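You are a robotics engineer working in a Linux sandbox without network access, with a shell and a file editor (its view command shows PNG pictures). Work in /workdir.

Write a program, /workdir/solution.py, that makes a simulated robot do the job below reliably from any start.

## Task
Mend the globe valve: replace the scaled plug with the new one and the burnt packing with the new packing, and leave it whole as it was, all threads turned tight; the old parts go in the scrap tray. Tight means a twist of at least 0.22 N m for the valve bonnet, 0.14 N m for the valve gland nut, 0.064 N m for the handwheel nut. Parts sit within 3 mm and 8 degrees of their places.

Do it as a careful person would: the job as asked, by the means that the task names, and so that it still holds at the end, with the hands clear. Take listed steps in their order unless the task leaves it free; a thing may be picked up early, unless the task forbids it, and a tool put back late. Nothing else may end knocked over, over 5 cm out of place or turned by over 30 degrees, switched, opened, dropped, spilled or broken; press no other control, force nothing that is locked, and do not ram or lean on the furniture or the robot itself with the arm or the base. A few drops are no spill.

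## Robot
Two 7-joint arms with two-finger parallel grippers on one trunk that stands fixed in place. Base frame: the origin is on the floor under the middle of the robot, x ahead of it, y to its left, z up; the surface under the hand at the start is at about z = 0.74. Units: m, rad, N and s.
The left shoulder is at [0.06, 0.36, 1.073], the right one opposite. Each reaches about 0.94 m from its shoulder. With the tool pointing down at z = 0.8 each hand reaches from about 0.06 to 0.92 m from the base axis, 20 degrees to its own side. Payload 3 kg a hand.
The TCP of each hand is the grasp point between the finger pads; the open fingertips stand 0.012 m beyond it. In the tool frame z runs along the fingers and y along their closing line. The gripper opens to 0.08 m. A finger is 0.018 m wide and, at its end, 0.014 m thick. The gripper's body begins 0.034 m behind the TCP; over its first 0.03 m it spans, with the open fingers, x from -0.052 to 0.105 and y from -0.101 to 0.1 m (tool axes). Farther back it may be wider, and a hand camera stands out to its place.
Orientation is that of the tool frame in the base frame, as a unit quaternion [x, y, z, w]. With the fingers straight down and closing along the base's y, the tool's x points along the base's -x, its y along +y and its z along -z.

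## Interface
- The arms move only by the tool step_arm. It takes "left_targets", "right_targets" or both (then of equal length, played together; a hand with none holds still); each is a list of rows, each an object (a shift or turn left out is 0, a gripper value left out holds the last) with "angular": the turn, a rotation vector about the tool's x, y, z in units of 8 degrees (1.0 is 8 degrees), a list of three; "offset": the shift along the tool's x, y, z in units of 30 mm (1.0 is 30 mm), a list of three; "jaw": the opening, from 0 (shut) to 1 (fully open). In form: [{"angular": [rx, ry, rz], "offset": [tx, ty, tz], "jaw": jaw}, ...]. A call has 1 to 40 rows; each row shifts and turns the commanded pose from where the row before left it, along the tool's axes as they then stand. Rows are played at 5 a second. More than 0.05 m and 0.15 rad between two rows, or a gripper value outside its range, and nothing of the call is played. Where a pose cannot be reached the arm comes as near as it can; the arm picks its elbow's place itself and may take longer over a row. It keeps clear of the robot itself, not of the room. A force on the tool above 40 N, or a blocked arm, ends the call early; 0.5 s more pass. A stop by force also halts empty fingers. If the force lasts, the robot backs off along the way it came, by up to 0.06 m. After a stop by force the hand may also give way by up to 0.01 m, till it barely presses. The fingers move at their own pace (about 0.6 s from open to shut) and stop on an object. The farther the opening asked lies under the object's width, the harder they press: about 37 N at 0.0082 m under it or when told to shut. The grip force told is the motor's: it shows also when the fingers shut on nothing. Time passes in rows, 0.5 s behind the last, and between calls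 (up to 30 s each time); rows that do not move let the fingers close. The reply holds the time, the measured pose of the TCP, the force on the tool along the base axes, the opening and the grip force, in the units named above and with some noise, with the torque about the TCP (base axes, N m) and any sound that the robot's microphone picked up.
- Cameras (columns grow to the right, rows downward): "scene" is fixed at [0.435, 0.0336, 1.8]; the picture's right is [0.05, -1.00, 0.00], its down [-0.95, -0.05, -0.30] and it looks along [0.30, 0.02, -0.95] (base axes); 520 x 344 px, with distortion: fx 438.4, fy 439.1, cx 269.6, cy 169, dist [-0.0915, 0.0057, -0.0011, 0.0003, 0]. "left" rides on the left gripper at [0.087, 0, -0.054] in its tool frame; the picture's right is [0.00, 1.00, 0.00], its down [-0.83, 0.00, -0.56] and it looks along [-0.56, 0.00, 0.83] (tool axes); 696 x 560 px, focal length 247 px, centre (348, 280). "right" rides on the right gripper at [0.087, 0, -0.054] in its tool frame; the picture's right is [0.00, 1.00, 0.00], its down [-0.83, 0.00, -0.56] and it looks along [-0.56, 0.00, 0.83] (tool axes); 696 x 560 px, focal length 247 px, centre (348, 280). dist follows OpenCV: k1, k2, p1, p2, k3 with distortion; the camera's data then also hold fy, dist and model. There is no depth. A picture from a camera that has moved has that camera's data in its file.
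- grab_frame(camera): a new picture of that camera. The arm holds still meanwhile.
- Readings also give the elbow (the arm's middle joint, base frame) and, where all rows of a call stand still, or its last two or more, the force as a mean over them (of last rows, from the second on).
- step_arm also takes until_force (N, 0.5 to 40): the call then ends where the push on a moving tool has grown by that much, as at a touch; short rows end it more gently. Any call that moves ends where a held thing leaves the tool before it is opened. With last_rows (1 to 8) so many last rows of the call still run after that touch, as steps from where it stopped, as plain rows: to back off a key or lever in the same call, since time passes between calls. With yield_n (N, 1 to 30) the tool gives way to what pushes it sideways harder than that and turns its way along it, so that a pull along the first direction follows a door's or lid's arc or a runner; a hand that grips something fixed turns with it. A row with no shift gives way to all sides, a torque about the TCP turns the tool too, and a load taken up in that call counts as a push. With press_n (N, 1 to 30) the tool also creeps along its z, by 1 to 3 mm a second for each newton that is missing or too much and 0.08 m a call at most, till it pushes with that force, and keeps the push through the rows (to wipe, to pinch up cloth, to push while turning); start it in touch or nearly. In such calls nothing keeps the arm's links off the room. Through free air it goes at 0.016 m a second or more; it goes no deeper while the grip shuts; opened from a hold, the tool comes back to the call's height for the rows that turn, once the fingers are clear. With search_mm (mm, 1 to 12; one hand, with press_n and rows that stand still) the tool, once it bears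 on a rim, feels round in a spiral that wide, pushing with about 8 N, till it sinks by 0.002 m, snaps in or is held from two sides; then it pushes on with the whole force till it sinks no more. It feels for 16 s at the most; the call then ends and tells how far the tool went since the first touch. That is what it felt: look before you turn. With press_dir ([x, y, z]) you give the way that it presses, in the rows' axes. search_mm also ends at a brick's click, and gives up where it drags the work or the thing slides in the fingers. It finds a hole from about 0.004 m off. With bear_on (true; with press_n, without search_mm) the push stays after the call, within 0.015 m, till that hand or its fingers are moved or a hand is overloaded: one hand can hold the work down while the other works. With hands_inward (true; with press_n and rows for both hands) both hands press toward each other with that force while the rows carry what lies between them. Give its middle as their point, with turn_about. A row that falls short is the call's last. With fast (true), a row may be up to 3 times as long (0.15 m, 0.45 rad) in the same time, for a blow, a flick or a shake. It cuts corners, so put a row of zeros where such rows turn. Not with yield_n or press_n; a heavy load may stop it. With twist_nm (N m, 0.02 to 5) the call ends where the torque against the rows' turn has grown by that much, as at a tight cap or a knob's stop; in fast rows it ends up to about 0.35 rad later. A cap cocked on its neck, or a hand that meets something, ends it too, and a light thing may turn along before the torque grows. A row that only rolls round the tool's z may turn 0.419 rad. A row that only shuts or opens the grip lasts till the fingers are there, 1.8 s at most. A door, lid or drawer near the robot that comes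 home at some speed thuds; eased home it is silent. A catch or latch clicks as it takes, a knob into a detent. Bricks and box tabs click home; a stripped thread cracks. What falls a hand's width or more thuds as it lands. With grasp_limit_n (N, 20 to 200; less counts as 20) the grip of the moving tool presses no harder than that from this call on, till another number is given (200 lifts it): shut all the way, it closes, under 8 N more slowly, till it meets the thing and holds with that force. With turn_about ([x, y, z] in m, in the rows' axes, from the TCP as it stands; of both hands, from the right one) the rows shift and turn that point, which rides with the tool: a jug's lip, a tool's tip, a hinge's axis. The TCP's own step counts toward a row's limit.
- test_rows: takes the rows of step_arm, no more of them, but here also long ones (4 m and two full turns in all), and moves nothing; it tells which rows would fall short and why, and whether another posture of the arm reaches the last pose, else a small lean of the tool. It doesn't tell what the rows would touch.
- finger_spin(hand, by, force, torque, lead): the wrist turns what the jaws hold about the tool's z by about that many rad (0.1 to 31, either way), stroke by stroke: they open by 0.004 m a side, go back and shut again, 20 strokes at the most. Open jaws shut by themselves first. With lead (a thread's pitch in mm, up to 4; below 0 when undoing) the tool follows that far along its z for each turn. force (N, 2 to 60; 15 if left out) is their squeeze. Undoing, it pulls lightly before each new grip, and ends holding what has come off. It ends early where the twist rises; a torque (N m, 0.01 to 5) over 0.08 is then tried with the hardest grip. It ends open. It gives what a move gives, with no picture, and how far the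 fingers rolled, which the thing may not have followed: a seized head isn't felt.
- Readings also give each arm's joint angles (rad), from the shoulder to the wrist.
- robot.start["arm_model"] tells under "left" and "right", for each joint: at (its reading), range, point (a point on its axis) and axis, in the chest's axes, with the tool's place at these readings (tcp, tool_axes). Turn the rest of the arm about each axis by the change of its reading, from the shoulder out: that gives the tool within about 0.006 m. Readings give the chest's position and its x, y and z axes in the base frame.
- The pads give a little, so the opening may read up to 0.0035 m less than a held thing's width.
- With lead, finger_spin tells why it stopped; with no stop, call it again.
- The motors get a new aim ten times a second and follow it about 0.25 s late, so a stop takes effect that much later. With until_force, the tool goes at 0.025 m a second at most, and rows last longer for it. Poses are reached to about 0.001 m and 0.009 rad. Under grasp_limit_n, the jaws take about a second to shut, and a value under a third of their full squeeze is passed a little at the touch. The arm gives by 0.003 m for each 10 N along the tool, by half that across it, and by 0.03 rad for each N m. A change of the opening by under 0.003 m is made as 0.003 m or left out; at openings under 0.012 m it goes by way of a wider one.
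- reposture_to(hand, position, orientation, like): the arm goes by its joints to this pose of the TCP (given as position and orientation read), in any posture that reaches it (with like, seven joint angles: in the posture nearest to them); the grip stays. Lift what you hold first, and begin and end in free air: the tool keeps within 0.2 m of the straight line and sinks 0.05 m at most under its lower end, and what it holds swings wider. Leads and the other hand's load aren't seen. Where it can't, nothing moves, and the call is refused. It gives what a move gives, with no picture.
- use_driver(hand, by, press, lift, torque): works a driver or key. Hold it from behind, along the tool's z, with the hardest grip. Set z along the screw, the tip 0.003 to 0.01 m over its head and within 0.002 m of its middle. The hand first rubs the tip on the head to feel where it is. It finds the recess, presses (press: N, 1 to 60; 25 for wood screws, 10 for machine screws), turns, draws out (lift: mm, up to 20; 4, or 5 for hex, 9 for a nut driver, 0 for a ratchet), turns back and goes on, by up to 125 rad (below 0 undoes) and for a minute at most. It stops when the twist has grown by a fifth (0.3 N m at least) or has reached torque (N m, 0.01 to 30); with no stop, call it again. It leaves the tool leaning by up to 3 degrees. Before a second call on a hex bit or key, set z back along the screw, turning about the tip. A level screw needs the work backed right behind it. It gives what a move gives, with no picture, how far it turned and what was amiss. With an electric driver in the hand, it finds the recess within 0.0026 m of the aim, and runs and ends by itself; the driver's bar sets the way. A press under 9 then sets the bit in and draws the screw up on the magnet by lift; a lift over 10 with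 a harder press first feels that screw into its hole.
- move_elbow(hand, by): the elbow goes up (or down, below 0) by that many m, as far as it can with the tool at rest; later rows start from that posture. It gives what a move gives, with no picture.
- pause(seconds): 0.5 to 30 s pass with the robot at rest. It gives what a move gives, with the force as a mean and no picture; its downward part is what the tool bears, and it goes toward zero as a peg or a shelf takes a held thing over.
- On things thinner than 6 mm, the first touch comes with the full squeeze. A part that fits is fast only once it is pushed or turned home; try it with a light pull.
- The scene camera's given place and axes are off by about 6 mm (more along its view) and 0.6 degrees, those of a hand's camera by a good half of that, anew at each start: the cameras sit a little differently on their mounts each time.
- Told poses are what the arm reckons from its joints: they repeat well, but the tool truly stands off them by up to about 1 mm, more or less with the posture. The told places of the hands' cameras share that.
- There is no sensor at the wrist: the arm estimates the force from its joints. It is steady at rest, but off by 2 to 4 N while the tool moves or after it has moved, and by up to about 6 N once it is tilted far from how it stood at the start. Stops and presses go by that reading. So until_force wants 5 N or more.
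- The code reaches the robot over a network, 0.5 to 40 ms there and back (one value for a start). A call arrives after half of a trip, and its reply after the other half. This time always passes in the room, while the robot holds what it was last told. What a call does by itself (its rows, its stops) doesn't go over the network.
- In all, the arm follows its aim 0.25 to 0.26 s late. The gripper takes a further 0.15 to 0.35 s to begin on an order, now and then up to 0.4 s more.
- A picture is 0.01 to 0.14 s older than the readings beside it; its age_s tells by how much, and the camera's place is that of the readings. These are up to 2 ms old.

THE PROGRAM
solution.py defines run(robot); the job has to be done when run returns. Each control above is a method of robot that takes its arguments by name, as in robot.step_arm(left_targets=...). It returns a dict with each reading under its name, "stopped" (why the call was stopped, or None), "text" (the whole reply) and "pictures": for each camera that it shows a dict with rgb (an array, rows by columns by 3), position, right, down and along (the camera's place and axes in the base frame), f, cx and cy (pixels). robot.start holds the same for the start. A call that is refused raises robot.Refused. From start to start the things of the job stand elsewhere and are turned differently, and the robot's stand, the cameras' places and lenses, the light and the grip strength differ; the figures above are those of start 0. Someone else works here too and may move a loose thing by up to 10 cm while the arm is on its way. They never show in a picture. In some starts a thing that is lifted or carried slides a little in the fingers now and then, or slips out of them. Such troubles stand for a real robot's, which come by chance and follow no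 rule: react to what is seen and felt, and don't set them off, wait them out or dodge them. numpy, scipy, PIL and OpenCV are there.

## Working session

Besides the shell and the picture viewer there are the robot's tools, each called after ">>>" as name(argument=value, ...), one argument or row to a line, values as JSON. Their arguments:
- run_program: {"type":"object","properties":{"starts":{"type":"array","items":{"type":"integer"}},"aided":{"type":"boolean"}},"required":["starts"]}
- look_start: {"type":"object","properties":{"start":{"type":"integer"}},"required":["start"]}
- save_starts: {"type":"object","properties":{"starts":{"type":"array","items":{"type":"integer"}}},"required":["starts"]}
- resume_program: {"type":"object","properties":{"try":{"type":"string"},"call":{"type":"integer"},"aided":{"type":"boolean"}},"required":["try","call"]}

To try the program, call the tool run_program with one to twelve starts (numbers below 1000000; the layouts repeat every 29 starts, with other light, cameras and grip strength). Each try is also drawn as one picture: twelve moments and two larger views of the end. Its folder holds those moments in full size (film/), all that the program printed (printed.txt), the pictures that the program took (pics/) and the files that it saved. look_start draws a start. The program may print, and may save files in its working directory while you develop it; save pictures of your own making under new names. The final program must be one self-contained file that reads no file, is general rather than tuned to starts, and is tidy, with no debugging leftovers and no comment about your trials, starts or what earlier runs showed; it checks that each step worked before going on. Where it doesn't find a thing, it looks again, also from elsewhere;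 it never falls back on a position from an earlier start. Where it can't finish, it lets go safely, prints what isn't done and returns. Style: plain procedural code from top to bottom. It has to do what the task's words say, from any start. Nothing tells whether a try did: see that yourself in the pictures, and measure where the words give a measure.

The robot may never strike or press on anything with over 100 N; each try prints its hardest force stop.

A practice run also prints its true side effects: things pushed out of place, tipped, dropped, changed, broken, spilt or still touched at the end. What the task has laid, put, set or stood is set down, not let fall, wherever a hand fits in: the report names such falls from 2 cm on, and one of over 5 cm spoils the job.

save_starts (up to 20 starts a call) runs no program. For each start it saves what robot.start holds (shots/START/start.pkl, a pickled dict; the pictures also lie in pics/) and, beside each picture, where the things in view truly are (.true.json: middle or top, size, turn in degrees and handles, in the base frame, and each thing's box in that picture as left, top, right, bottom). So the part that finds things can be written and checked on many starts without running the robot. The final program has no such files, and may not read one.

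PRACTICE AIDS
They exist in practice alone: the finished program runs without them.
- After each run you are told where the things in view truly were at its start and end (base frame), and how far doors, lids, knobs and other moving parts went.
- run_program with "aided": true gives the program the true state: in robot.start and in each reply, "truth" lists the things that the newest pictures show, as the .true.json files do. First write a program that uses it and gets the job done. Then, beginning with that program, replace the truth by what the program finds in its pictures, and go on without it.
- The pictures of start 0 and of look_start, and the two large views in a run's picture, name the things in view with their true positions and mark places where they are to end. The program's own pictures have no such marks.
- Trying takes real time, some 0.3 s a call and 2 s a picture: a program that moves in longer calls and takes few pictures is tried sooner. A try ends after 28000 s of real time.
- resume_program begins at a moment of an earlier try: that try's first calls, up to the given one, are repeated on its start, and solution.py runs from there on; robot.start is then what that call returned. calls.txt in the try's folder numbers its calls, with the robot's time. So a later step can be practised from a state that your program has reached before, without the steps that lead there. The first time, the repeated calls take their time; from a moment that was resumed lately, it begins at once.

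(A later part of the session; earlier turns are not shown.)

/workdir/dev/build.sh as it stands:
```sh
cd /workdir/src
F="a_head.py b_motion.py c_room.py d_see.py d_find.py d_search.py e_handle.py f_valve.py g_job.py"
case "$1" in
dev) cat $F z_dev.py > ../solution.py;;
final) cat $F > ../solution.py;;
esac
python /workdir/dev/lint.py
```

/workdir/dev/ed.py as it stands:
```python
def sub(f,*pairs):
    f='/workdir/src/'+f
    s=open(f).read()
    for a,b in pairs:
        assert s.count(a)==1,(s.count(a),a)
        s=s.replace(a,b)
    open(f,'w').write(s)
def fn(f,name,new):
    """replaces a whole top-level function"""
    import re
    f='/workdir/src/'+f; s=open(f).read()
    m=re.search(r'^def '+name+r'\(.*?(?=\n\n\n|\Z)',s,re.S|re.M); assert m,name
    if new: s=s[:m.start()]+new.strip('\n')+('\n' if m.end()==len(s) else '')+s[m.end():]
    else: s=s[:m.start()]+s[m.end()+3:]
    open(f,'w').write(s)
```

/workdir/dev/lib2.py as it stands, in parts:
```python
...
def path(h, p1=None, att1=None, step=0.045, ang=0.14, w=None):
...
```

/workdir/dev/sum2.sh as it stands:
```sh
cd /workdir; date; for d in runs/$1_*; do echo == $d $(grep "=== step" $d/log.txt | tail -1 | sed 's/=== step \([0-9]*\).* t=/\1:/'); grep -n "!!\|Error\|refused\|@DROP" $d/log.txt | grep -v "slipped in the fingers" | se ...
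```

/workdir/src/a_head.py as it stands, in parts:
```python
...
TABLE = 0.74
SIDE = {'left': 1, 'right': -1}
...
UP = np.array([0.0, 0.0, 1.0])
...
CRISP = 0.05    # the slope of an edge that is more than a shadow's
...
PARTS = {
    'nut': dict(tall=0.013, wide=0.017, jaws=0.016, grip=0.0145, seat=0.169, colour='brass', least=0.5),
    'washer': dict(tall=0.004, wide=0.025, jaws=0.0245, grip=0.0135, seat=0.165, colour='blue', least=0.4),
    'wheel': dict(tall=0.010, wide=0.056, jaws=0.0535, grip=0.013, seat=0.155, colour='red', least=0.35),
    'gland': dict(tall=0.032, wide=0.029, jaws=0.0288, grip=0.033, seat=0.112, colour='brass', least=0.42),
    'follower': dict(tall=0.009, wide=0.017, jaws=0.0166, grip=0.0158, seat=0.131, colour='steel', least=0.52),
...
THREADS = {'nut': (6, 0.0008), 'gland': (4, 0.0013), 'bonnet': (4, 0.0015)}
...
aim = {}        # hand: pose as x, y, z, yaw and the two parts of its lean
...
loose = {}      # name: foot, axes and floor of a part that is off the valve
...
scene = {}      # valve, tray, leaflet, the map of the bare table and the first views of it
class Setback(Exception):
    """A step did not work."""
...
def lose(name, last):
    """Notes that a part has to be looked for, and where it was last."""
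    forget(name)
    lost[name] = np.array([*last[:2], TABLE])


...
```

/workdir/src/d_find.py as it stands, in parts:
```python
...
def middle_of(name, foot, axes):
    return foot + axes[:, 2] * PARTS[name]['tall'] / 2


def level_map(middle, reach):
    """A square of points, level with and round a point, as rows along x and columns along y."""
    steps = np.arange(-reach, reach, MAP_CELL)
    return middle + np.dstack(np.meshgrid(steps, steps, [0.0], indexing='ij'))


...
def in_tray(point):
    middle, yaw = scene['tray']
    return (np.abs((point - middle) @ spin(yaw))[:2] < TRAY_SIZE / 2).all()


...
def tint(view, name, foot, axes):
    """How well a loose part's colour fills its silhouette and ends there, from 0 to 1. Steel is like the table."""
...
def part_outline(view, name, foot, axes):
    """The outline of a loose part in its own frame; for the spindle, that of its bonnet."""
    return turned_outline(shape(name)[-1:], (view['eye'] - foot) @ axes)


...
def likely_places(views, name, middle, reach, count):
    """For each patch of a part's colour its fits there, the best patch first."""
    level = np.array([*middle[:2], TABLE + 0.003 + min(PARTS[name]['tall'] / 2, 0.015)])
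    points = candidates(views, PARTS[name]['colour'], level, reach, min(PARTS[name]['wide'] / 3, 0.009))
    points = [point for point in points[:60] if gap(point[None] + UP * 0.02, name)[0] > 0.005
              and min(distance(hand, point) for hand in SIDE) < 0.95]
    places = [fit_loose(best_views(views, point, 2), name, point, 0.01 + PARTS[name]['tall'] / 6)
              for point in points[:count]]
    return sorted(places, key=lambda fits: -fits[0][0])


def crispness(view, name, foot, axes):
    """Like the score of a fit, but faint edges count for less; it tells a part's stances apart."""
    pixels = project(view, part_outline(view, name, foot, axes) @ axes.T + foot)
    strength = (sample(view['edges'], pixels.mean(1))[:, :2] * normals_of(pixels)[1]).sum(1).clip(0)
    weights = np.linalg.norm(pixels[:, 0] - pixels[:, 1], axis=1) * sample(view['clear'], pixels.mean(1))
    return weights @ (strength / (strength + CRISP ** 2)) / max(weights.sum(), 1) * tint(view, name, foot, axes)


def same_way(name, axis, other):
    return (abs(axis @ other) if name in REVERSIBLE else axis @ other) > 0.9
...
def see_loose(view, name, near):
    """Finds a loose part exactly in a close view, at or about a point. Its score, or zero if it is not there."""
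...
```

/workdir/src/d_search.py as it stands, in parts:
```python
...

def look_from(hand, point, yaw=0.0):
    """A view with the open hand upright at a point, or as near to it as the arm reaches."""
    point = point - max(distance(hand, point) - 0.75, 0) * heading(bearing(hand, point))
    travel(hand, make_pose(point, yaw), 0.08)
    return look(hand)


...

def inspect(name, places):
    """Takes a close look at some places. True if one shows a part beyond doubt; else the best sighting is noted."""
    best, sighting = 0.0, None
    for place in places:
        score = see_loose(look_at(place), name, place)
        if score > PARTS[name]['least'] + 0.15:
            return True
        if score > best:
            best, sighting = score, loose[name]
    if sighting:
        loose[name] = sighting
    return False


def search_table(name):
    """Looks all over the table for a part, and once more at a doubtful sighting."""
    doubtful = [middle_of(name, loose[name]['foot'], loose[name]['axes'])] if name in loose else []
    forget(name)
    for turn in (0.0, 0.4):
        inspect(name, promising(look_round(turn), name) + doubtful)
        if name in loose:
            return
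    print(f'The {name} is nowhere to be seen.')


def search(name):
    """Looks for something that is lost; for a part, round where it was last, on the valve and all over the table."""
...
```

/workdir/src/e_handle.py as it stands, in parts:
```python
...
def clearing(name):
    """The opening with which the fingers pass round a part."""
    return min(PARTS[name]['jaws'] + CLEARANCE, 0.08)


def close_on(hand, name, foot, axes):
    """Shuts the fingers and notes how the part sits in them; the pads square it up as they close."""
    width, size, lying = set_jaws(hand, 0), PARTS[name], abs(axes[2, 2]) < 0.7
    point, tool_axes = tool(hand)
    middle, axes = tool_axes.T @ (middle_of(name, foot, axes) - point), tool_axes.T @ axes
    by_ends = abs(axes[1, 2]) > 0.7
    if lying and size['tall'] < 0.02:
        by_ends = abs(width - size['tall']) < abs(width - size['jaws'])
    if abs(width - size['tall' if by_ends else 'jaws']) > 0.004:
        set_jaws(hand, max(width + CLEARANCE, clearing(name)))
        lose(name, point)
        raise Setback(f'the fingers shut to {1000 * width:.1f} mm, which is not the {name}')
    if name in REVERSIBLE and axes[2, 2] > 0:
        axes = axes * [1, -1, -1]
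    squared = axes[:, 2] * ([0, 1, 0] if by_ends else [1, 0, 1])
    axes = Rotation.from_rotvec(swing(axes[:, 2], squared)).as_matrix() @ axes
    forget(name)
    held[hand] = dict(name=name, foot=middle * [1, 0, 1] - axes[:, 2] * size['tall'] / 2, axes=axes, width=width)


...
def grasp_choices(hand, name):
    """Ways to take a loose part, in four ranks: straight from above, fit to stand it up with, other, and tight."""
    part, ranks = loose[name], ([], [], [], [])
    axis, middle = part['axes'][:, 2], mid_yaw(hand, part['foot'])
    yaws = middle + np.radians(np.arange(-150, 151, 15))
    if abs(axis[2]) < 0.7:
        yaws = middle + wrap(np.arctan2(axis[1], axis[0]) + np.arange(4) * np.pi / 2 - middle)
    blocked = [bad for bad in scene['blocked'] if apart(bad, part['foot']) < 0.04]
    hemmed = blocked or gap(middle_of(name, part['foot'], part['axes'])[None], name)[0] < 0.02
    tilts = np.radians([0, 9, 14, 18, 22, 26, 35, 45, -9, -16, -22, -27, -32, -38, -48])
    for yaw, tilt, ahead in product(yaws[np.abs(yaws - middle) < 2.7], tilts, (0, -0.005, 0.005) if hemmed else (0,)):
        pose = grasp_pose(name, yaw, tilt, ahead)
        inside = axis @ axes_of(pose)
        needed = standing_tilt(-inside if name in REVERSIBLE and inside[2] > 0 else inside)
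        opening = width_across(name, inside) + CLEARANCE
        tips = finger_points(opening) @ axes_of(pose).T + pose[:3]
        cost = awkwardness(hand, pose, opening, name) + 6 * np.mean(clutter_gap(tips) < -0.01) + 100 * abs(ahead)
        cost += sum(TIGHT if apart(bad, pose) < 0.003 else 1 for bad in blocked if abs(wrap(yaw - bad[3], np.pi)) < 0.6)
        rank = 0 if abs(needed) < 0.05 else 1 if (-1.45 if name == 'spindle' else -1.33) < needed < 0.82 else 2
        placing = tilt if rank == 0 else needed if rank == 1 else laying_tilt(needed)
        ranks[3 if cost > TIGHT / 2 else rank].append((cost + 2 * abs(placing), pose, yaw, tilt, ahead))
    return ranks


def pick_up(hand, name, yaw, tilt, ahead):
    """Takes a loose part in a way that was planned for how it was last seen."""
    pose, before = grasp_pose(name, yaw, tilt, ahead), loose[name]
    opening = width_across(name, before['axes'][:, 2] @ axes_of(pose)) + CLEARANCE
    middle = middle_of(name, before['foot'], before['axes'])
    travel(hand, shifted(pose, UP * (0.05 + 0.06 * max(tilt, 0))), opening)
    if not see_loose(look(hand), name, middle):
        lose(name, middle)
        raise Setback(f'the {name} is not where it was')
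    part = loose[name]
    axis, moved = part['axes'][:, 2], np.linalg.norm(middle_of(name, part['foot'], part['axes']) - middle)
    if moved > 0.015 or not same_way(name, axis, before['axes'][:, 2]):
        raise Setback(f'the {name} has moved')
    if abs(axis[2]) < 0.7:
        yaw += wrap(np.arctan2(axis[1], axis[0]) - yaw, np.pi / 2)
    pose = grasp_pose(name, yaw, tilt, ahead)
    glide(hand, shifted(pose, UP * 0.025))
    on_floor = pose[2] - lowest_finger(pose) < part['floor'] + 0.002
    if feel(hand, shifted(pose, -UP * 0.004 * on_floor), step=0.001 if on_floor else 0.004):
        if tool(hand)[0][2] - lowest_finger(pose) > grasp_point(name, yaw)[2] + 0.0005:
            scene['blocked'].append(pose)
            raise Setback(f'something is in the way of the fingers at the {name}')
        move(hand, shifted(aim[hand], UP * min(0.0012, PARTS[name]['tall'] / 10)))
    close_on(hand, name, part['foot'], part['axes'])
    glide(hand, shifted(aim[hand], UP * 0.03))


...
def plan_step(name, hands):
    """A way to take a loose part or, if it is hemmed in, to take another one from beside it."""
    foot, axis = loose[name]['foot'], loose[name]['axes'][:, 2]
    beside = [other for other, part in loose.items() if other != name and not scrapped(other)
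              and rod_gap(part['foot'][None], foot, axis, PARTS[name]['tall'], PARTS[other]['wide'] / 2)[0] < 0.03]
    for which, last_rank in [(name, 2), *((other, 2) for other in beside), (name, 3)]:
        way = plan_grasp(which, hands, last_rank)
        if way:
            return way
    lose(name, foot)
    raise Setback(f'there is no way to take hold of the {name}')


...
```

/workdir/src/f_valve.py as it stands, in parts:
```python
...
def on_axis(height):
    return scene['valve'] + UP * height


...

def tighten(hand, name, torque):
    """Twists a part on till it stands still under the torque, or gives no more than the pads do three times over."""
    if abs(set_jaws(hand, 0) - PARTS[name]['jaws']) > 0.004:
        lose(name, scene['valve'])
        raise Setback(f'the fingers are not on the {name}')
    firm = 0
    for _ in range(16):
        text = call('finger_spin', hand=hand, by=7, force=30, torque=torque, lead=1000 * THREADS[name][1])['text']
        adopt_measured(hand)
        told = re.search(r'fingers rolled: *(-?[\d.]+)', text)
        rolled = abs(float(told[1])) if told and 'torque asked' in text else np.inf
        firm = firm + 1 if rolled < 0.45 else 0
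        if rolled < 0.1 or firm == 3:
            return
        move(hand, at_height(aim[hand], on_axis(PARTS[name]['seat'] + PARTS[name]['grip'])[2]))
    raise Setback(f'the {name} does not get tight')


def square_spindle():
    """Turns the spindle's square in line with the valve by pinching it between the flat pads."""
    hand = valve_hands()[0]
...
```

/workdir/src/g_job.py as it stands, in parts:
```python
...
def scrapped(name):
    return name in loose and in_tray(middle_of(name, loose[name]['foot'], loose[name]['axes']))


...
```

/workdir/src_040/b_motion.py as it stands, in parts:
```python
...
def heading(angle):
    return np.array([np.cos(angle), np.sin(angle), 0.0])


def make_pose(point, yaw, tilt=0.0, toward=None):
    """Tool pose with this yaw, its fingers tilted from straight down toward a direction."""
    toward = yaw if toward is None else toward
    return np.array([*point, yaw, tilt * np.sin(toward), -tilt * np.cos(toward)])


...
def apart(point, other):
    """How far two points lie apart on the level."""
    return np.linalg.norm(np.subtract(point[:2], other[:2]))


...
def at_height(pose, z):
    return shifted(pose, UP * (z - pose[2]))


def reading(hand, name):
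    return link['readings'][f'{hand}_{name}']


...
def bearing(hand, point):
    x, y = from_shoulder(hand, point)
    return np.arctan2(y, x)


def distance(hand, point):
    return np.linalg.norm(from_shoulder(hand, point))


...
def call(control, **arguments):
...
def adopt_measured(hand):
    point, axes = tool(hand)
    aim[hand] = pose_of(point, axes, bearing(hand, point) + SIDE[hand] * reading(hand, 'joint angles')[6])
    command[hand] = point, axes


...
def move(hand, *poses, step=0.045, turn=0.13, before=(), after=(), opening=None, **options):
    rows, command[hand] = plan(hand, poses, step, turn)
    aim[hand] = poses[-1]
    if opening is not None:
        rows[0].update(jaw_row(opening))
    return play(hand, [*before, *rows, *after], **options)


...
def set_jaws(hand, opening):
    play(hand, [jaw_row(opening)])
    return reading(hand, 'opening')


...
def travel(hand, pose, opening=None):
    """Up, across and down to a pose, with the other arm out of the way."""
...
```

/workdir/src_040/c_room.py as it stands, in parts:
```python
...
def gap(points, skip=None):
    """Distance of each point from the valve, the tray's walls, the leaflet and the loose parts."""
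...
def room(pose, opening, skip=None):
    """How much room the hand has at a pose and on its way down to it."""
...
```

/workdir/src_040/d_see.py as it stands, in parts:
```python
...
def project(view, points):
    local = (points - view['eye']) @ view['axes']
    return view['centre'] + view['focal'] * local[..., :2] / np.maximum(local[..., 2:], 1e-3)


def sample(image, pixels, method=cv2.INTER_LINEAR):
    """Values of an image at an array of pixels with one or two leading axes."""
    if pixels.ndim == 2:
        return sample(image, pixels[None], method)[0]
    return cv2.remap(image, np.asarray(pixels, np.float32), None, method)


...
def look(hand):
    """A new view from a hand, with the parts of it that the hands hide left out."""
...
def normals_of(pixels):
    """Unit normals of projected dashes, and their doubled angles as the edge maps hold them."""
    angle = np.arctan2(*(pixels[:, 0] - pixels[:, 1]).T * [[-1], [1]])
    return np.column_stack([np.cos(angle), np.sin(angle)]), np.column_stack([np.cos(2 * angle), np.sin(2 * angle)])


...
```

```bash
cd /workdir && cat > /tmp/e1.py <<'EOF'
import sys; sys.path.insert(0,'/workdir/dev')
from ed import *
fn('d_find.py','crispness','''
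def crispness(view, name, foot, axes):
    """Like the score of a fit, but faint edges count for less and long ones for more; it tells stances apart."""
    pixels = project(view, part_outline(view, name, foot, axes) @ axes.T + foot)
    strength = (sample(view['edges'], pixels.mean(1))[:, :2] * normals_of(pixels)[1]).sum(1).clip(0)
    lengths = np.linalg.norm(pixels[:, 0] - pixels[:, 1], axis=1) * sample(view['clear'], pixels.mean(1))
    usual = 3 * view['focal'] * (PARTS[name]['wide'] + PARTS[name]['tall']) / np.linalg.norm(foot - view['eye'])
    return (0.3 + lengths @ (strength / (strength + CRISP ** 2) - 0.3) / usual) * tint(view, name, foot, axes)
''')
sub('d_find.py',("and min(distance(hand, point) for hand in SIDE) < 0.95]","and 0.28 < min(distance(hand, point) for hand in SIDE) < 0.95]"))
fn('d_search.py','look_at','''
def look_at(point, turn=0.0):
    """A view of a place on the table from as low as there is room for."""
    hand = min(SIDE, key=lambda hand: distance(hand, point))
    yaw = bearing(hand, point) + turn * SIDE[hand]
    over = within_reach(hand, np.array([*point[:2], TABLE]) - 0.02 * heading(yaw))
    heights = [z for z in (0.08, 0.11, 0.15) if room(make_pose(over + UP * z, yaw), 0.08) > 0.025]
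    return look_from(hand, over + UP * min(heights, default=0.24), yaw)
''')
fn('d_search.py','look_from','''
def within_reach(hand, point):
    """A point, or the nearest one to it over which the hand can stand upright."""
    away = distance(hand, point)
    return point + (np.clip(away, 0.33, 0.75) - away) * heading(bearing(hand, point))


def look_from(hand, point, yaw=0.0):
    """A view with the open hand upright at or near a point."""
    travel(hand, make_pose(within_reach(hand, point), yaw), 0.08)
    return look(hand)
''')
fn('d_search.py','inspect','''
def inspect(name, places):
    """Takes a close look at some places. True if one shows a part beyond doubt; else the best sighting is noted."""
    best, sighting = 0.0, None
    for place in places:
        score = see_loose(look_at(place), name, place)
        if score:
            place = centre(name)
            score *= 0.75 ** sum(apart(pose, place) < 0.02 for pose in scene['blocked'])
        if score > PARTS[name]['least'] + 0.15:
            if name in ('nut', 'follower'):     # end on, they look much the same lying as standing
                see_loose(look_at(place, -1.2), name, place)
            return True
        if score > best:
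            best, sighting = score, loose[name]
    if sighting:
        loose[name] = sighting
    return False
''')
sub('d_search.py',("doubtful = [middle_of(name, loose[name]['foot'], loose[name]['axes'])] if name in loose else []","doubtful = [centre(name)] if name in loose else []"))
sub('d_find.py',('''def level_map(''','''def centre(name):
    """The middle of a loose part."""
    return middle_of(name, loose[name]['foot'], loose[name]['axes'])


def level_map('''))
sub('e_handle.py',
 ("gap(middle_of(name, part['foot'], part['axes'])[None], name)[0]","gap(centre(name)[None], name)[0]"),
 ("    middle = middle_of(name, before['foot'], before['axes'])\n","    middle = centre(name)\n"),
 ("np.linalg.norm(middle_of(name, part['foot'], part['axes']) - middle)","np.linalg.norm(centre(name) - middle)"),
 ("    lose(name, foot)\n    raise Setback(f'there is no way to take hold","    scene['blocked'].append(make_pose(centre(name), 0.0))\n    lose(name, foot)\n    raise Setback(f'there is no way to take hold"),
)
sub('g_job.py',("in_tray(middle_of(name, loose[name]['foot'], loose[name]['axes']))","in_tray(centre(name))"))
fn('f_valve.py','tighten','''
def tighten(hand, name, torque):
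    """Twists a part on till it stands still under the torque, or gives no more than the pads do three times over."""
    size, firm = PARTS[name], 0
    set_jaws(hand, 0)
    for _ in range(16):
        if reading(hand, 'opening') < size['jaws'] - 0.004:
            set_jaws(hand, clearing(name))
            lose(name, scene['valve'])
            raise Setback(f'the fingers are not on the {name}')
        text = call('finger_spin', hand=hand, by=7, force=30, torque=torque, lead=1000 * THREADS[name][1])['text']
        adopt_measured(hand)
        told = re.search(r'fingers rolled: *(-?[\\d.]+)', text)
        rolled = abs(float(told[1])) if told and 'torque asked' in text else np.inf
        firm = firm + 1 if rolled < 0.45 else 0
        if (rolled < 0.1 or firm == 3) and reading(hand, 'opening') > size['jaws']:
            return
        move(hand, at_height(aim[hand], on_axis(size['seat'] + size['grip'])[2]))
    raise Setback(f'the {name} does not get tight')
''')
EOF
python /tmp/e1.py && sh dev/build.sh dev && grep -n "blocked" src/*.py
```

```text
unused {'os', 'time'}
lines 1863 long []
src/d_search.py:111:            score *= 0.75 ** sum(apart(pose, place) < 0.02 for pose in scene['blocked'])
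src/e_handle.py:116:    blocked = [bad for bad in scene['blocked'] if apart(bad, part['foot']) < 0.04]
src/e_handle.py:117:    hemmed = blocked or gap(centre(name)[None], name)[0] < 0.02
src/e_handle.py:126:        cost += sum(TIGHT if apart(bad, pose) < 0.003 else 1 for bad in blocked if abs(wrap(yaw - bad[3], np.pi)) < 0.6)
src/e_handle.py:153:            scene['blocked'].append(pose)
src/e_handle.py:226:    scene['blocked'].append(make_pose(centre(name), 0.0))
src/g_job.py:179:    scene.update({'blocked': [], 'orbit': np.radians(100), 'valve yaw': 0.0})
```

```bash
cd /workdir && cat > /tmp/e2.py <<'EOF'
import sys; sys.path.insert(0,'/workdir/dev')
from ed import *
sub('e_handle.py',("        lose(name, point)\n        raise Setback(f'the fingers shut","        scene['blocked'].append(aim[hand])\n        lose(name, point)\n        raise Setback(f'the fingers shut"))
EOF
python /tmp/e2.py && sh dev/build.sh dev && cat dev/cfg.json && du -sh runs && df -h /workdir | tail -1
```

```text
unused {'os', 'time'}
lines 1864 long []
{}
9.9G	runs
/dev/vda        252G   12G   70G  15% /
```

>>> run_program(
  starts=[60,63,71,72,73,74,75,76,77,78,79,80],
  aided=true,
)

```text
start 60: the program ran to its end; ended at 1024 s after 673 calls; force stops 0; side effects: none; picture: runs/042_start60/film.png
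truly, at the start (base frame, m): new plug middle [0.761, 0.09, 0.765], turned -78.0 degrees; new packing middle [0.726, 0.356, 0.754], turned 167.0 degrees; red handwheel middle [0.635, 0.03, 0.9], turned -90.0 degrees; wheel washer middle [0.635, 0.03, 0.907], turned -90.0 degrees; valve bonnet middle [0.635, 0.03, 0.836], turned -90.0 degrees; valve gland nut middle [0.635, 0.03, 0.868], turned -90.0 degrees; handwheel nut middle [0.635, 0.03, 0.916], turned -90.0 degrees; globe scrap top [0.659, -0.199, 0.744], turned -100.0 degrees; valve spares board middle [0.644, 0.311, 0.75], turned -74.0 degrees; scrap tray middle [0.659, -0.199, 0.751], turned -100.0 degrees; globe valve body middle [0.635, 0.03, 0.781], turned -90.0 degrees
truly, at the end (base frame, m): valve spindle middle [0.634, 0.031, 0.87], turned -85.0 degrees; red handwheel middle [0.634, 0.031, 0.9], turned -89.0 degrees; wheel washer middle [0.635, 0.03, 0.907], turned -69.0 degrees; valve bonnet middle [0.634, 0.03, 0.836], turned 8.0 degrees; valve gland nut middle [0.634, 0.03, 0.868], turned 82.0 degrees; handwheel nut middle [0.634, 0.031, 0.916], turned 167.0 degrees; scaled plug middle [0.658, -0.219, 0.769], turned -111.0 degrees; burnt packing middle [0.663, -0.18, 0.749], turned 22.0 degrees; globe scrap top [0.659, -0.199, 0.744], turned -100.0 degrees; yellow duster middle [0.418, -0.695, 0.759], its own corners [[0.521, -0.775, 0.756], [0.454, -0.677, 0.743], [0.415, -0.539, 0.741], [0.335, -0.784, 0.741]], 35% lying open

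start 63: the program ran to its end; ended at 1002 s after 641 calls; force stops 0; side effects: none; picture: runs/042_start63/film.png
truly, at the start (base frame, m): new plug middle [0.723, 0.392, 0.774], turned 55.0 degrees; new packing middle [0.696, 0.257, 0.754], turned -51.0 degrees; red handwheel middle [0.635, 0.03, 0.9], turned -90.0 degrees; wheel washer middle [0.635, 0.03, 0.907], turned -90.0 degrees; valve bonnet middle [0.635, 0.03, 0.836], turned -90.0 degrees; valve gland nut middle [0.635, 0.03, 0.868], turned -90.0 degrees; handwheel nut middle [0.635, 0.03, 0.916], turned -90.0 degrees; globe scrap top [0.615, -0.176, 0.744], turned -71.0 degrees
truly, at the end (base frame, m): valve spindle middle [0.635, 0.031, 0.87], turned -99.0 degrees; red handwheel middle [0.635, 0.031, 0.9], turned -94.0 degrees; wheel washer middle [0.635, 0.031, 0.907], turned -120.0 degrees; valve bonnet middle [0.636, 0.031, 0.836], turned -6.0 degrees; valve gland nut middle [0.636, 0.031, 0.868], turned 59.0 degrees; handwheel nut middle [0.635, 0.031, 0.916], turned 156.0 degrees; scaled plug middle [0.623, -0.194, 0.769], turned -111.0 degrees; burnt packing middle [0.61, -0.157, 0.749], turned 47.0 degrees; globe scrap top [0.615, -0.176, 0.744], turned -71.0 degrees; yellow duster middle [0.418, -0.695, 0.759], its own corners [[0.521, -0.775, 0.756], [0.454, -0.677, 0.743], [0.415, -0.539, 0.741], [0.335, -0.784, 0.741]], 35% lying open

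start 71: the program ran to its end; ended at 971 s after 626 calls; force stops 0; side effects: none; picture: runs/042_start71/film.png
truly, at the start (base frame, m): new plug middle [0.72, 0.233, 0.774], turned -163.0 degrees; new packing middle [0.586, 0.223, 0.754], turned 32.0 degrees; red handwheel middle [0.635, -0.02, 0.9], turned -90.0 degrees; wheel washer middle [0.635, -0.02, 0.907], turned -90.0 degrees; valve bonnet middle [0.635, -0.02, 0.836], turned -90.0 degrees; valve gland nut middle [0.635, -0.02, 0.868], turned -90.0 degrees; handwheel nut middle [0.635, -0.02, 0.916], turned -90.0 degrees; globe scrap top [0.618, -0.271, 0.744], turned -80.0 degrees; scrap tray middle [0.618, -0.271, 0.751], turned -80.0 degrees; valve spares board middle [0.634, 0.237, 0.75], turned -85.0 degrees
truly, at the end (base frame, m): valve spindle middle [0.634, -0.019, 0.87], turned -85.0 degrees; red handwheel middle [0.634, -0.019, 0.9], turned -82.0 degrees; wheel washer middle [0.634, -0.018, 0.907], turned -63.0 degrees; valve bonnet middle [0.634, -0.019, 0.836], turned -7.0 degrees; valve gland nut middle [0.634, -0.019, 0.868], turned 139.0 degrees; handwheel nut middle [0.634, -0.019, 0.916], turned 168.0 degrees; scaled plug middle [0.623, -0.291, 0.769], turned -113.0 degrees; burnt packing middle [0.615, -0.253, 0.749], turned -87.0 degrees; globe scrap top [0.618, -0.271, 0.744], turned -80.0 degrees; yellow duster middle [0.418, -0.745, 0.759], its own corners [[0.521, -0.825, 0.756], [0.454, -0.727, 0.743], [0.415, -0.589, 0.741], [0.335, -0.834, 0.741]], 35% lying open

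start 72: the program ran to its end; ended at 1052 s after 656 calls; force stops 0; side effects: none; picture: runs/042_start72/film.png
truly, at the start (base frame, m): new plug middle [0.726, 0.152, 0.765], turned 87.0 degrees; new packing middle [0.71, 0.199, 0.745], turned 65.0 degrees; red handwheel middle [0.635, 0.08, 0.9], turned -90.0 degrees; wheel washer middle [0.635, 0.08, 0.907], turned -90.0 degrees; valve bonnet middle [0.635, 0.08, 0.836], turned -90.0 degrees; valve gland nut middle [0.635, 0.08, 0.868], turned -90.0 degrees; handwheel nut middle [0.635, 0.08, 0.916], turned -90.0 degrees; globe scrap top [0.6, -0.125, 0.744], turned -72.0 degrees; scrap tray middle [0.6, -0.125, 0.751], turned -72.0 degrees
truly, at the end (base frame, m): valve spindle middle [0.635, 0.081, 0.87], turned -89.0 degrees; red handwheel middle [0.635, 0.081, 0.9], turned -89.0 degrees; wheel washer middle [0.634, 0.081, 0.907], turned -83.0 degrees; valve bonnet middle [0.635, 0.081, 0.836], turned 1.0 degrees; valve gland nut middle [0.635, 0.081, 0.868], turned 92.0 degrees; handwheel nut middle [0.635, 0.081, 0.916], turned 167.0 degrees; scaled plug middle [0.608, -0.143, 0.769], turned -110.0 degrees; burnt packing middle [0.597, -0.105, 0.749], turned 56.0 degrees; globe scrap top [0.6, -0.125, 0.744], turned -72.0 degrees; yellow duster middle [0.418, -0.645, 0.759], its own corners [[0.521, -0.725, 0.756], [0.454, -0.627, 0.743], [0.415, -0.489, 0.741], [0.335, -0.734, 0.741]], 35% lying open

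start 73: the program ran to its end; ended at 1048 s after 676 calls; force stops 0; side effects: none; picture: runs/042_start73/film.png
truly, at the start (base frame, m): new plug middle [0.686, 0.215, 0.774], turned -44.0 degrees; new packing middle [0.734, 0.065, 0.745], turned 39.0 degrees; red handwheel middle [0.635, -0.02, 0.9], turned -90.0 degrees; wheel washer middle [0.635, -0.02, 0.907], turned -90.0 degrees; valve bonnet middle [0.635, -0.02, 0.836], turned -90.0 degrees; valve gland nut middle [0.635, -0.02, 0.868], turned -90.0 degrees; handwheel nut middle [0.635, -0.02, 0.916], turned -90.0 degrees; globe scrap top [0.621, -0.26, 0.744], turned -86.0 degrees; valve spares board middle [0.651, 0.237, 0.75], turned -94.0 degrees; scrap tray middle [0.621, -0.26, 0.751], turned -86.0 degrees
truly, at the end (base frame, m): valve spindle middle [0.633, -0.021, 0.87], turned -94.0 degrees; red handwheel middle [0.633, -0.021, 0.9], turned -90.0 degrees; wheel washer middle [0.633, -0.021, 0.907], turned -10.0 degrees; valve bonnet middle [0.633, -0.021, 0.836], turned 6.0 degrees; valve gland nut middle [0.633, -0.021, 0.868], turned 123.0 degrees; handwheel nut middle [0.633, -0.021, 0.916], turned 156.0 degrees; scaled plug middle [0.626, -0.279, 0.769], turned -113.0 degrees; burnt packing middle [0.618, -0.241, 0.749], turned 47.0 degrees; globe scrap top [0.621, -0.26, 0.744], turned -86.0 degrees; yellow duster middle [0.418, -0.745, 0.759], its own corners [[0.521, -0.825, 0.756], [0.454, -0.727, 0.743], [0.415, -0.589, 0.741], [0.335, -0.834, 0.741]], 35% lying open

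start 74: the program ran to its end; ended at 972 s after 632 calls; force stops 0; side effects: none; picture: runs/042_start74/film.png
truly, at the start (base frame, m): new plug middle [0.772, 0.203, 0.765], turned 63.0 degrees; new packing middle [0.573, 0.277, 0.754], turned -62.0 degrees; valve spindle middle [0.635, 0.08, 0.87], turned -90.0 degrees; red handwheel middle [0.635, 0.08, 0.9], turned -90.0 degrees; wheel washer middle [0.635, 0.08, 0.907], turned -90.0 degrees; valve bonnet middle [0.635, 0.08, 0.836], turned -90.0 degrees; valve gland nut middle [0.635, 0.08, 0.868], turned -90.0 degrees; handwheel nut middle [0.635, 0.08, 0.916], turned -90.0 degrees; globe scrap top [0.604, -0.205, 0.744], turned -62.0 degrees; scrap tray middle [0.604, -0.205, 0.751], turned -62.0 degrees; valve spares board middle [0.631, 0.318, 0.75], turned -84.0 degrees; globe valve body middle [0.635, 0.08, 0.781], turned -90.0 degrees
truly, at the end (base frame, m): valve spindle middle [0.634, 0.08, 0.87], turned -90.0 degrees; red handwheel middle [0.634, 0.08, 0.9], turned -89.0 degrees; wheel washer middle [0.635, 0.08, 0.907], turned -78.0 degrees; valve bonnet middle [0.635, 0.08, 0.836], turned 9.0 degrees; valve gland nut middle [0.635, 0.08, 0.868], turned 91.0 degrees; handwheel nut middle [0.634, 0.08, 0.916], turned -51.0 degrees; scaled plug middle [0.615, -0.224, 0.769], turned -114.0 degrees; burnt packing middle [0.597, -0.188, 0.749], turned -68.0 degrees; globe scrap top [0.604, -0.205, 0.744], turned -62.0 degrees; yellow duster middle [0.418, -0.645, 0.759], its own corners [[0.521, -0.725, 0.756], [0.454, -0.627, 0.743], [0.415, -0.489, 0.741], [0.335, -0.734, 0.741]], 35% lying open

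start 75: the program ran to its end; ended at 1003 s after 651 calls; force stops 0; side effects: none; picture: runs/042_start75/film.png
truly, at the start (base frame, m): new plug middle [0.813, 0.215, 0.774], turned 110.0 degrees; new packing middle [0.588, -0.042, 0.745], turned 144.0 degrees; valve spindle middle [0.685, -0.12, 0.87], turned -90.0 degrees; red handwheel middle [0.685, -0.12, 0.9], turned -90.0 degrees; wheel washer middle [0.685, -0.12, 0.907], turned -90.0 degrees; valve bonnet middle [0.685, -0.12, 0.836], turned -90.0 degrees; valve gland nut middle [0.685, -0.12, 0.868], turned -90.0 degrees; handwheel nut middle [0.685, -0.12, 0.916], turned -90.0 degrees; globe scrap top [0.683, -0.321, 0.744], turned -67.0 degrees; valve spares board middle [0.723, 0.167, 0.75], turned -83.0 degrees; globe valve body middle [0.685, -0.12, 0.781], turned -90.0 degrees; scrap tray middle [0.683, -0.321, 0.751], turned -67.0 degrees
truly, at the end (base frame, m): valve spindle middle [0.686, -0.12, 0.87], turned -91.0 degrees; red handwheel middle [0.686, -0.12, 0.9], turned -90.0 degrees; wheel washer middle [0.686, -0.12, 0.907], turned -129.0 degrees; valve bonnet middle [0.686, -0.12, 0.836], turned -20.0 degrees; valve gland nut middle [0.686, -0.12, 0.868], turned 148.0 degrees; handwheel nut middle [0.686, -0.12, 0.916], turned -78.0 degrees; scaled plug middle [0.693, -0.339, 0.769], turned -109.0 degrees; burnt packing middle [0.673, -0.304, 0.749], turned -90.0 degrees; globe scrap top [0.683, -0.321, 0.744], turned -67.0 degrees

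start 76: the program ran to its end; ended at 1108 s after 732 calls; force stops 0; side effects: none; picture: runs/042_start76/film.png
truly, at the start (base frame, m): new plug middle [0.831, 0.306, 0.765], turned -101.0 degrees; new packing middle [0.84, 0.29, 0.745], turned 157.0 degrees; red handwheel middle [0.785, -0.07, 0.9], turned -90.0 degrees; wheel washer middle [0.785, -0.07, 0.907], turned -90.0 degrees; valve bonnet middle [0.785, -0.07, 0.836], turned -90.0 degrees; valve gland nut middle [0.785, -0.07, 0.868], turned -90.0 degrees; handwheel nut middle [0.785, -0.07, 0.916], turned -90.0 degrees; globe scrap top [0.753, -0.339, 0.744], turned -79.0 degrees
truly, at the end (base frame, m): valve spindle middle [0.784, -0.07, 0.87], turned -89.0 degrees; red handwheel middle [0.784, -0.069, 0.9], turned -88.0 degrees; wheel washer middle [0.783, -0.07, 0.907], turned -90.0 degrees; valve bonnet middle [0.784, -0.07, 0.836], turned -22.0 degrees; valve gland nut middle [0.784, -0.07, 0.868], turned 124.0 degrees; handwheel nut middle [0.784, -0.07, 0.916], turned -73.0 degrees; scaled plug middle [0.755, -0.361, 0.769], turned -112.0 degrees; burnt packing middle [0.749, -0.32, 0.749], turned -97.0 degrees; globe scrap top [0.753, -0.339, 0.744], turned -79.0 degrees

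start 77: the program ran to its end; ended at 976 s after 621 calls; force stops 0; side effects: none; picture: runs/042_start77/film.png
truly, at the start (base frame, m): new plug middle [0.752, 0.045, 0.765], turned -112.0 degrees; new packing middle [0.471, 0.004, 0.745], turned -41.0 degrees; valve spindle middle [0.635, -0.07, 0.87], turned -90.0 degrees; red handwheel middle [0.635, -0.07, 0.9], turned -90.0 degrees; wheel washer middle [0.635, -0.07, 0.907], turned -90.0 degrees; valve bonnet middle [0.635, -0.07, 0.836], turned -90.0 degrees; valve gland nut middle [0.635, -0.07, 0.868], turned -90.0 degrees; handwheel nut middle [0.635, -0.07, 0.916], turned -90.0 degrees; globe scrap top [0.651, -0.315, 0.744], turned -80.0 degrees; valve spares board middle [0.623, 0.214, 0.75], turned -105.0 degrees; globe valve body middle [0.635, -0.07, 0.781], turned -90.0 degrees; scrap tray middle [0.651, -0.315, 0.751], turned -80.0 degrees
truly, at the end (base frame, m): valve spindle middle [0.633, -0.07, 0.87], turned -94.0 degrees; red handwheel middle [0.633, -0.07, 0.9], turned -91.0 degrees; wheel washer middle [0.632, -0.07, 0.907], turned -100.0 degrees; valve bonnet middle [0.633, -0.07, 0.836], turned -6.0 degrees; valve gland nut middle [0.633, -0.07, 0.868], turned 90.0 degrees; handwheel nut middle [0.633, -0.07, 0.916], turned -69.0 degrees; scaled plug middle [0.655, -0.335, 0.769], turned -112.0 degrees; burnt packing middle [0.649, -0.295, 0.749], turned -94.0 degrees; globe scrap top [0.651, -0.315, 0.744], turned -80.0 degrees; yellow duster middle [0.418, -0.795, 0.759], its own corners [[0.522, -0.874, 0.756], [0.455, -0.777, 0.743], [0.415, -0.639, 0.741], [0.335, -0.883, 0.741]], 35% lying open

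start 78: the program ran to its end; ended at 1100 s after 672 calls; force stops 0; side effects: none; picture: runs/042_start78/film.png
truly, at the start (base frame, m): new plug middle [0.758, 0.151, 0.765], turned -65.0 degrees; new packing middle [0.793, 0.376, 0.749], turned -24.0 degrees; red handwheel middle [0.685, 0.03, 0.9], turned -90.0 degrees; wheel washer middle [0.685, 0.03, 0.907], turned -90.0 degrees; valve bonnet middle [0.685, 0.03, 0.836], turned -90.0 degrees; valve gland nut middle [0.685, 0.03, 0.868], turned -90.0 degrees; handwheel nut middle [0.685, 0.03, 0.916], turned -90.0 degrees; globe scrap top [0.704, -0.181, 0.744], turned -88.0 degrees; scrap tray middle [0.704, -0.181, 0.751], turned -88.0 degrees
truly, at the end (base frame, m): valve spindle middle [0.687, 0.033, 0.87], turned -86.0 degrees; red handwheel middle [0.686, 0.033, 0.9], turned -86.0 degrees; wheel washer middle [0.686, 0.033, 0.907], turned 180.0 degrees; valve bonnet middle [0.686, 0.033, 0.836], turned -139.0 degrees; valve gland nut middle [0.686, 0.033, 0.868], turned -120.0 degrees; handwheel nut middle [0.687, 0.033, 0.916], turned 109.0 degrees; scaled plug middle [0.706, -0.2, 0.769], turned -111.0 degrees; burnt packing middle [0.704, -0.161, 0.749], turned -104.0 degrees; globe scrap top [0.704, -0.181, 0.744], turned -88.0 degrees; yellow duster middle [0.468, -0.695, 0.759], its own corners [[0.572, -0.774, 0.756], [0.505, -0.677, 0.743], [0.465, -0.539, 0.741], [0.385, -0.783, 0.741]], 35% lying open

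start 79: the program ran to its end; ended at 1002 s after 643 calls; force stops 0; side effects: none; picture: runs/042_start79/film.png
truly, at the start (base frame, m): new plug middle [0.757, 0.224, 0.765], turned -112.0 degrees; new packing middle [0.725, 0.106, 0.754], turned -102.0 degrees; red handwheel middle [0.635, -0.12, 0.9], turned -90.0 degrees; wheel washer middle [0.635, -0.12, 0.907], turned -90.0 degrees; valve bonnet middle [0.635, -0.12, 0.836], turned -90.0 degrees; valve gland nut middle [0.635, -0.12, 0.868], turned -90.0 degrees; handwheel nut middle [0.635, -0.12, 0.916], turned -90.0 degrees; globe scrap top [0.659, -0.32, 0.744], turned -82.0 degrees; scrap tray middle [0.659, -0.32, 0.751], turned -82.0 degrees; globe valve body middle [0.635, -0.12, 0.781], turned -90.0 degrees
truly, at the end (base frame, m): valve spindle middle [0.632, -0.119, 0.87], turned -88.0 degrees; red handwheel middle [0.632, -0.12, 0.9], turned -88.0 degrees; wheel washer middle [0.632, -0.119, 0.907], turned -81.0 degrees; valve bonnet middle [0.632, -0.12, 0.836], turned -17.0 degrees; valve gland nut middle [0.632, -0.12, 0.868], turned 106.0 degrees; handwheel nut middle [0.632, -0.119, 0.916], turned -42.0 degrees; scaled plug middle [0.66, -0.339, 0.769], turned -111.0 degrees; burnt packing middle [0.655, -0.299, 0.749], turned 35.0 degrees; globe scrap top [0.659, -0.32, 0.744], turned -82.0 degrees

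start 80: the program ran to its end; ended at 959 s after 616 calls; force stops 0; side effects: none; picture: runs/042_start80/film.png
truly, at the start (base frame, m): new plug middle [0.696, 0.06, 0.765], turned -164.0 degrees; new packing middle [0.679, 0.112, 0.754], turned -38.0 degrees; red handwheel middle [0.635, -0.07, 0.9], turned -90.0 degrees; wheel washer middle [0.635, -0.07, 0.907], turned -90.0 degrees; valve bonnet middle [0.635, -0.07, 0.836], turned -90.0 degrees; valve gland nut middle [0.635, -0.07, 0.868], turned -90.0 degrees; handwheel nut middle [0.635, -0.07, 0.916], turned -90.0 degrees; globe scrap top [0.623, -0.298, 0.744], turned -80.0 degrees; scrap tray middle [0.623, -0.298, 0.751], turned -80.0 degrees; valve spares board middle [0.645, 0.17, 0.75], turned -90.0 degrees; globe valve body middle [0.635, -0.07, 0.781], turned -90.0 degrees
truly, at the end (base frame, m): valve spindle middle [0.635, -0.069, 0.87], turned -90.0 degrees; red handwheel middle [0.635, -0.069, 0.9], turned -90.0 degrees; wheel washer middle [0.635, -0.069, 0.907], turned -91.0 degrees; valve bonnet middle [0.635, -0.069, 0.836], turned -6.0 degrees; valve gland nut middle [0.635, -0.069, 0.868], turned 116.0 degrees; handwheel nut middle [0.635, -0.069, 0.916], turned 156.0 degrees; scaled plug middle [0.629, -0.318, 0.769], turned -112.0 degrees; burnt packing middle [0.622, -0.279, 0.749], turned -80.0 degrees; globe scrap top [0.623, -0.298, 0.744], turned -80.0 degrees; yellow duster middle [0.418, -0.795, 0.759], its own corners [[0.521, -0.875, 0.756], [0.454, -0.777, 0.743], [0.415, -0.639, 0.741], [0.335, -0.884, 0.741]], 35% lying open
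```

```bash
cd /workdir && cp -r src src_042 && sh dev/sum2.sh 042; cat runs/042_start60/printed.txt | head -30; ls runs/042_start60 | grep -v "^p0" 
```

```text
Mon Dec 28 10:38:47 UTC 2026
== runs/042_start60 19:1020
526: the gland has moved. | (+1) 758:!! The valve is mended. | 
== runs/042_start63 19:998
717:!! The valve is mended. | 
== runs/042_start71 19:967
707:!! The valve is mended. | 
== runs/042_start72 19:1048
749:!! The valve is mended. | 
== runs/042_start73 19:1041
765:!! The valve is mended. | 
== runs/042_start74 19:967
704:!! The valve is mended. | 
== runs/042_start75 19:999
729:!! The valve is mended. | 
== runs/042_start76 19:1104
478: something is in the way of the fingers at the new packing. | (+1) 593: the gland has moved. | 848:!! The valve is mended. | 
== runs/042_start77 19:972
704:!! The valve is mended. | 
== runs/042_start78 19:1095
753:!! The valve is mended. | 
== runs/042_start79 19:999
443: something is in the way of the fingers at the new packing. | 724:!! The valve is mended. | 
== runs/042_start80 19:955
695:!! The valve is mended. | 
calls.txt
film
film.png
log.txt
pics
printed.txt
solution.py
state1.pkl
state10.pkl
state11.pkl
state12.pkl
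state13.pkl
state14.pkl
state15.pkl
state16.pkl
state17.pkl
state18.pkl
state19.pkl
state2.pkl
state3.pkl
state4.pkl
state5.pkl
state6.pkl
state7.pkl
state8.pkl
state9.pkl
```

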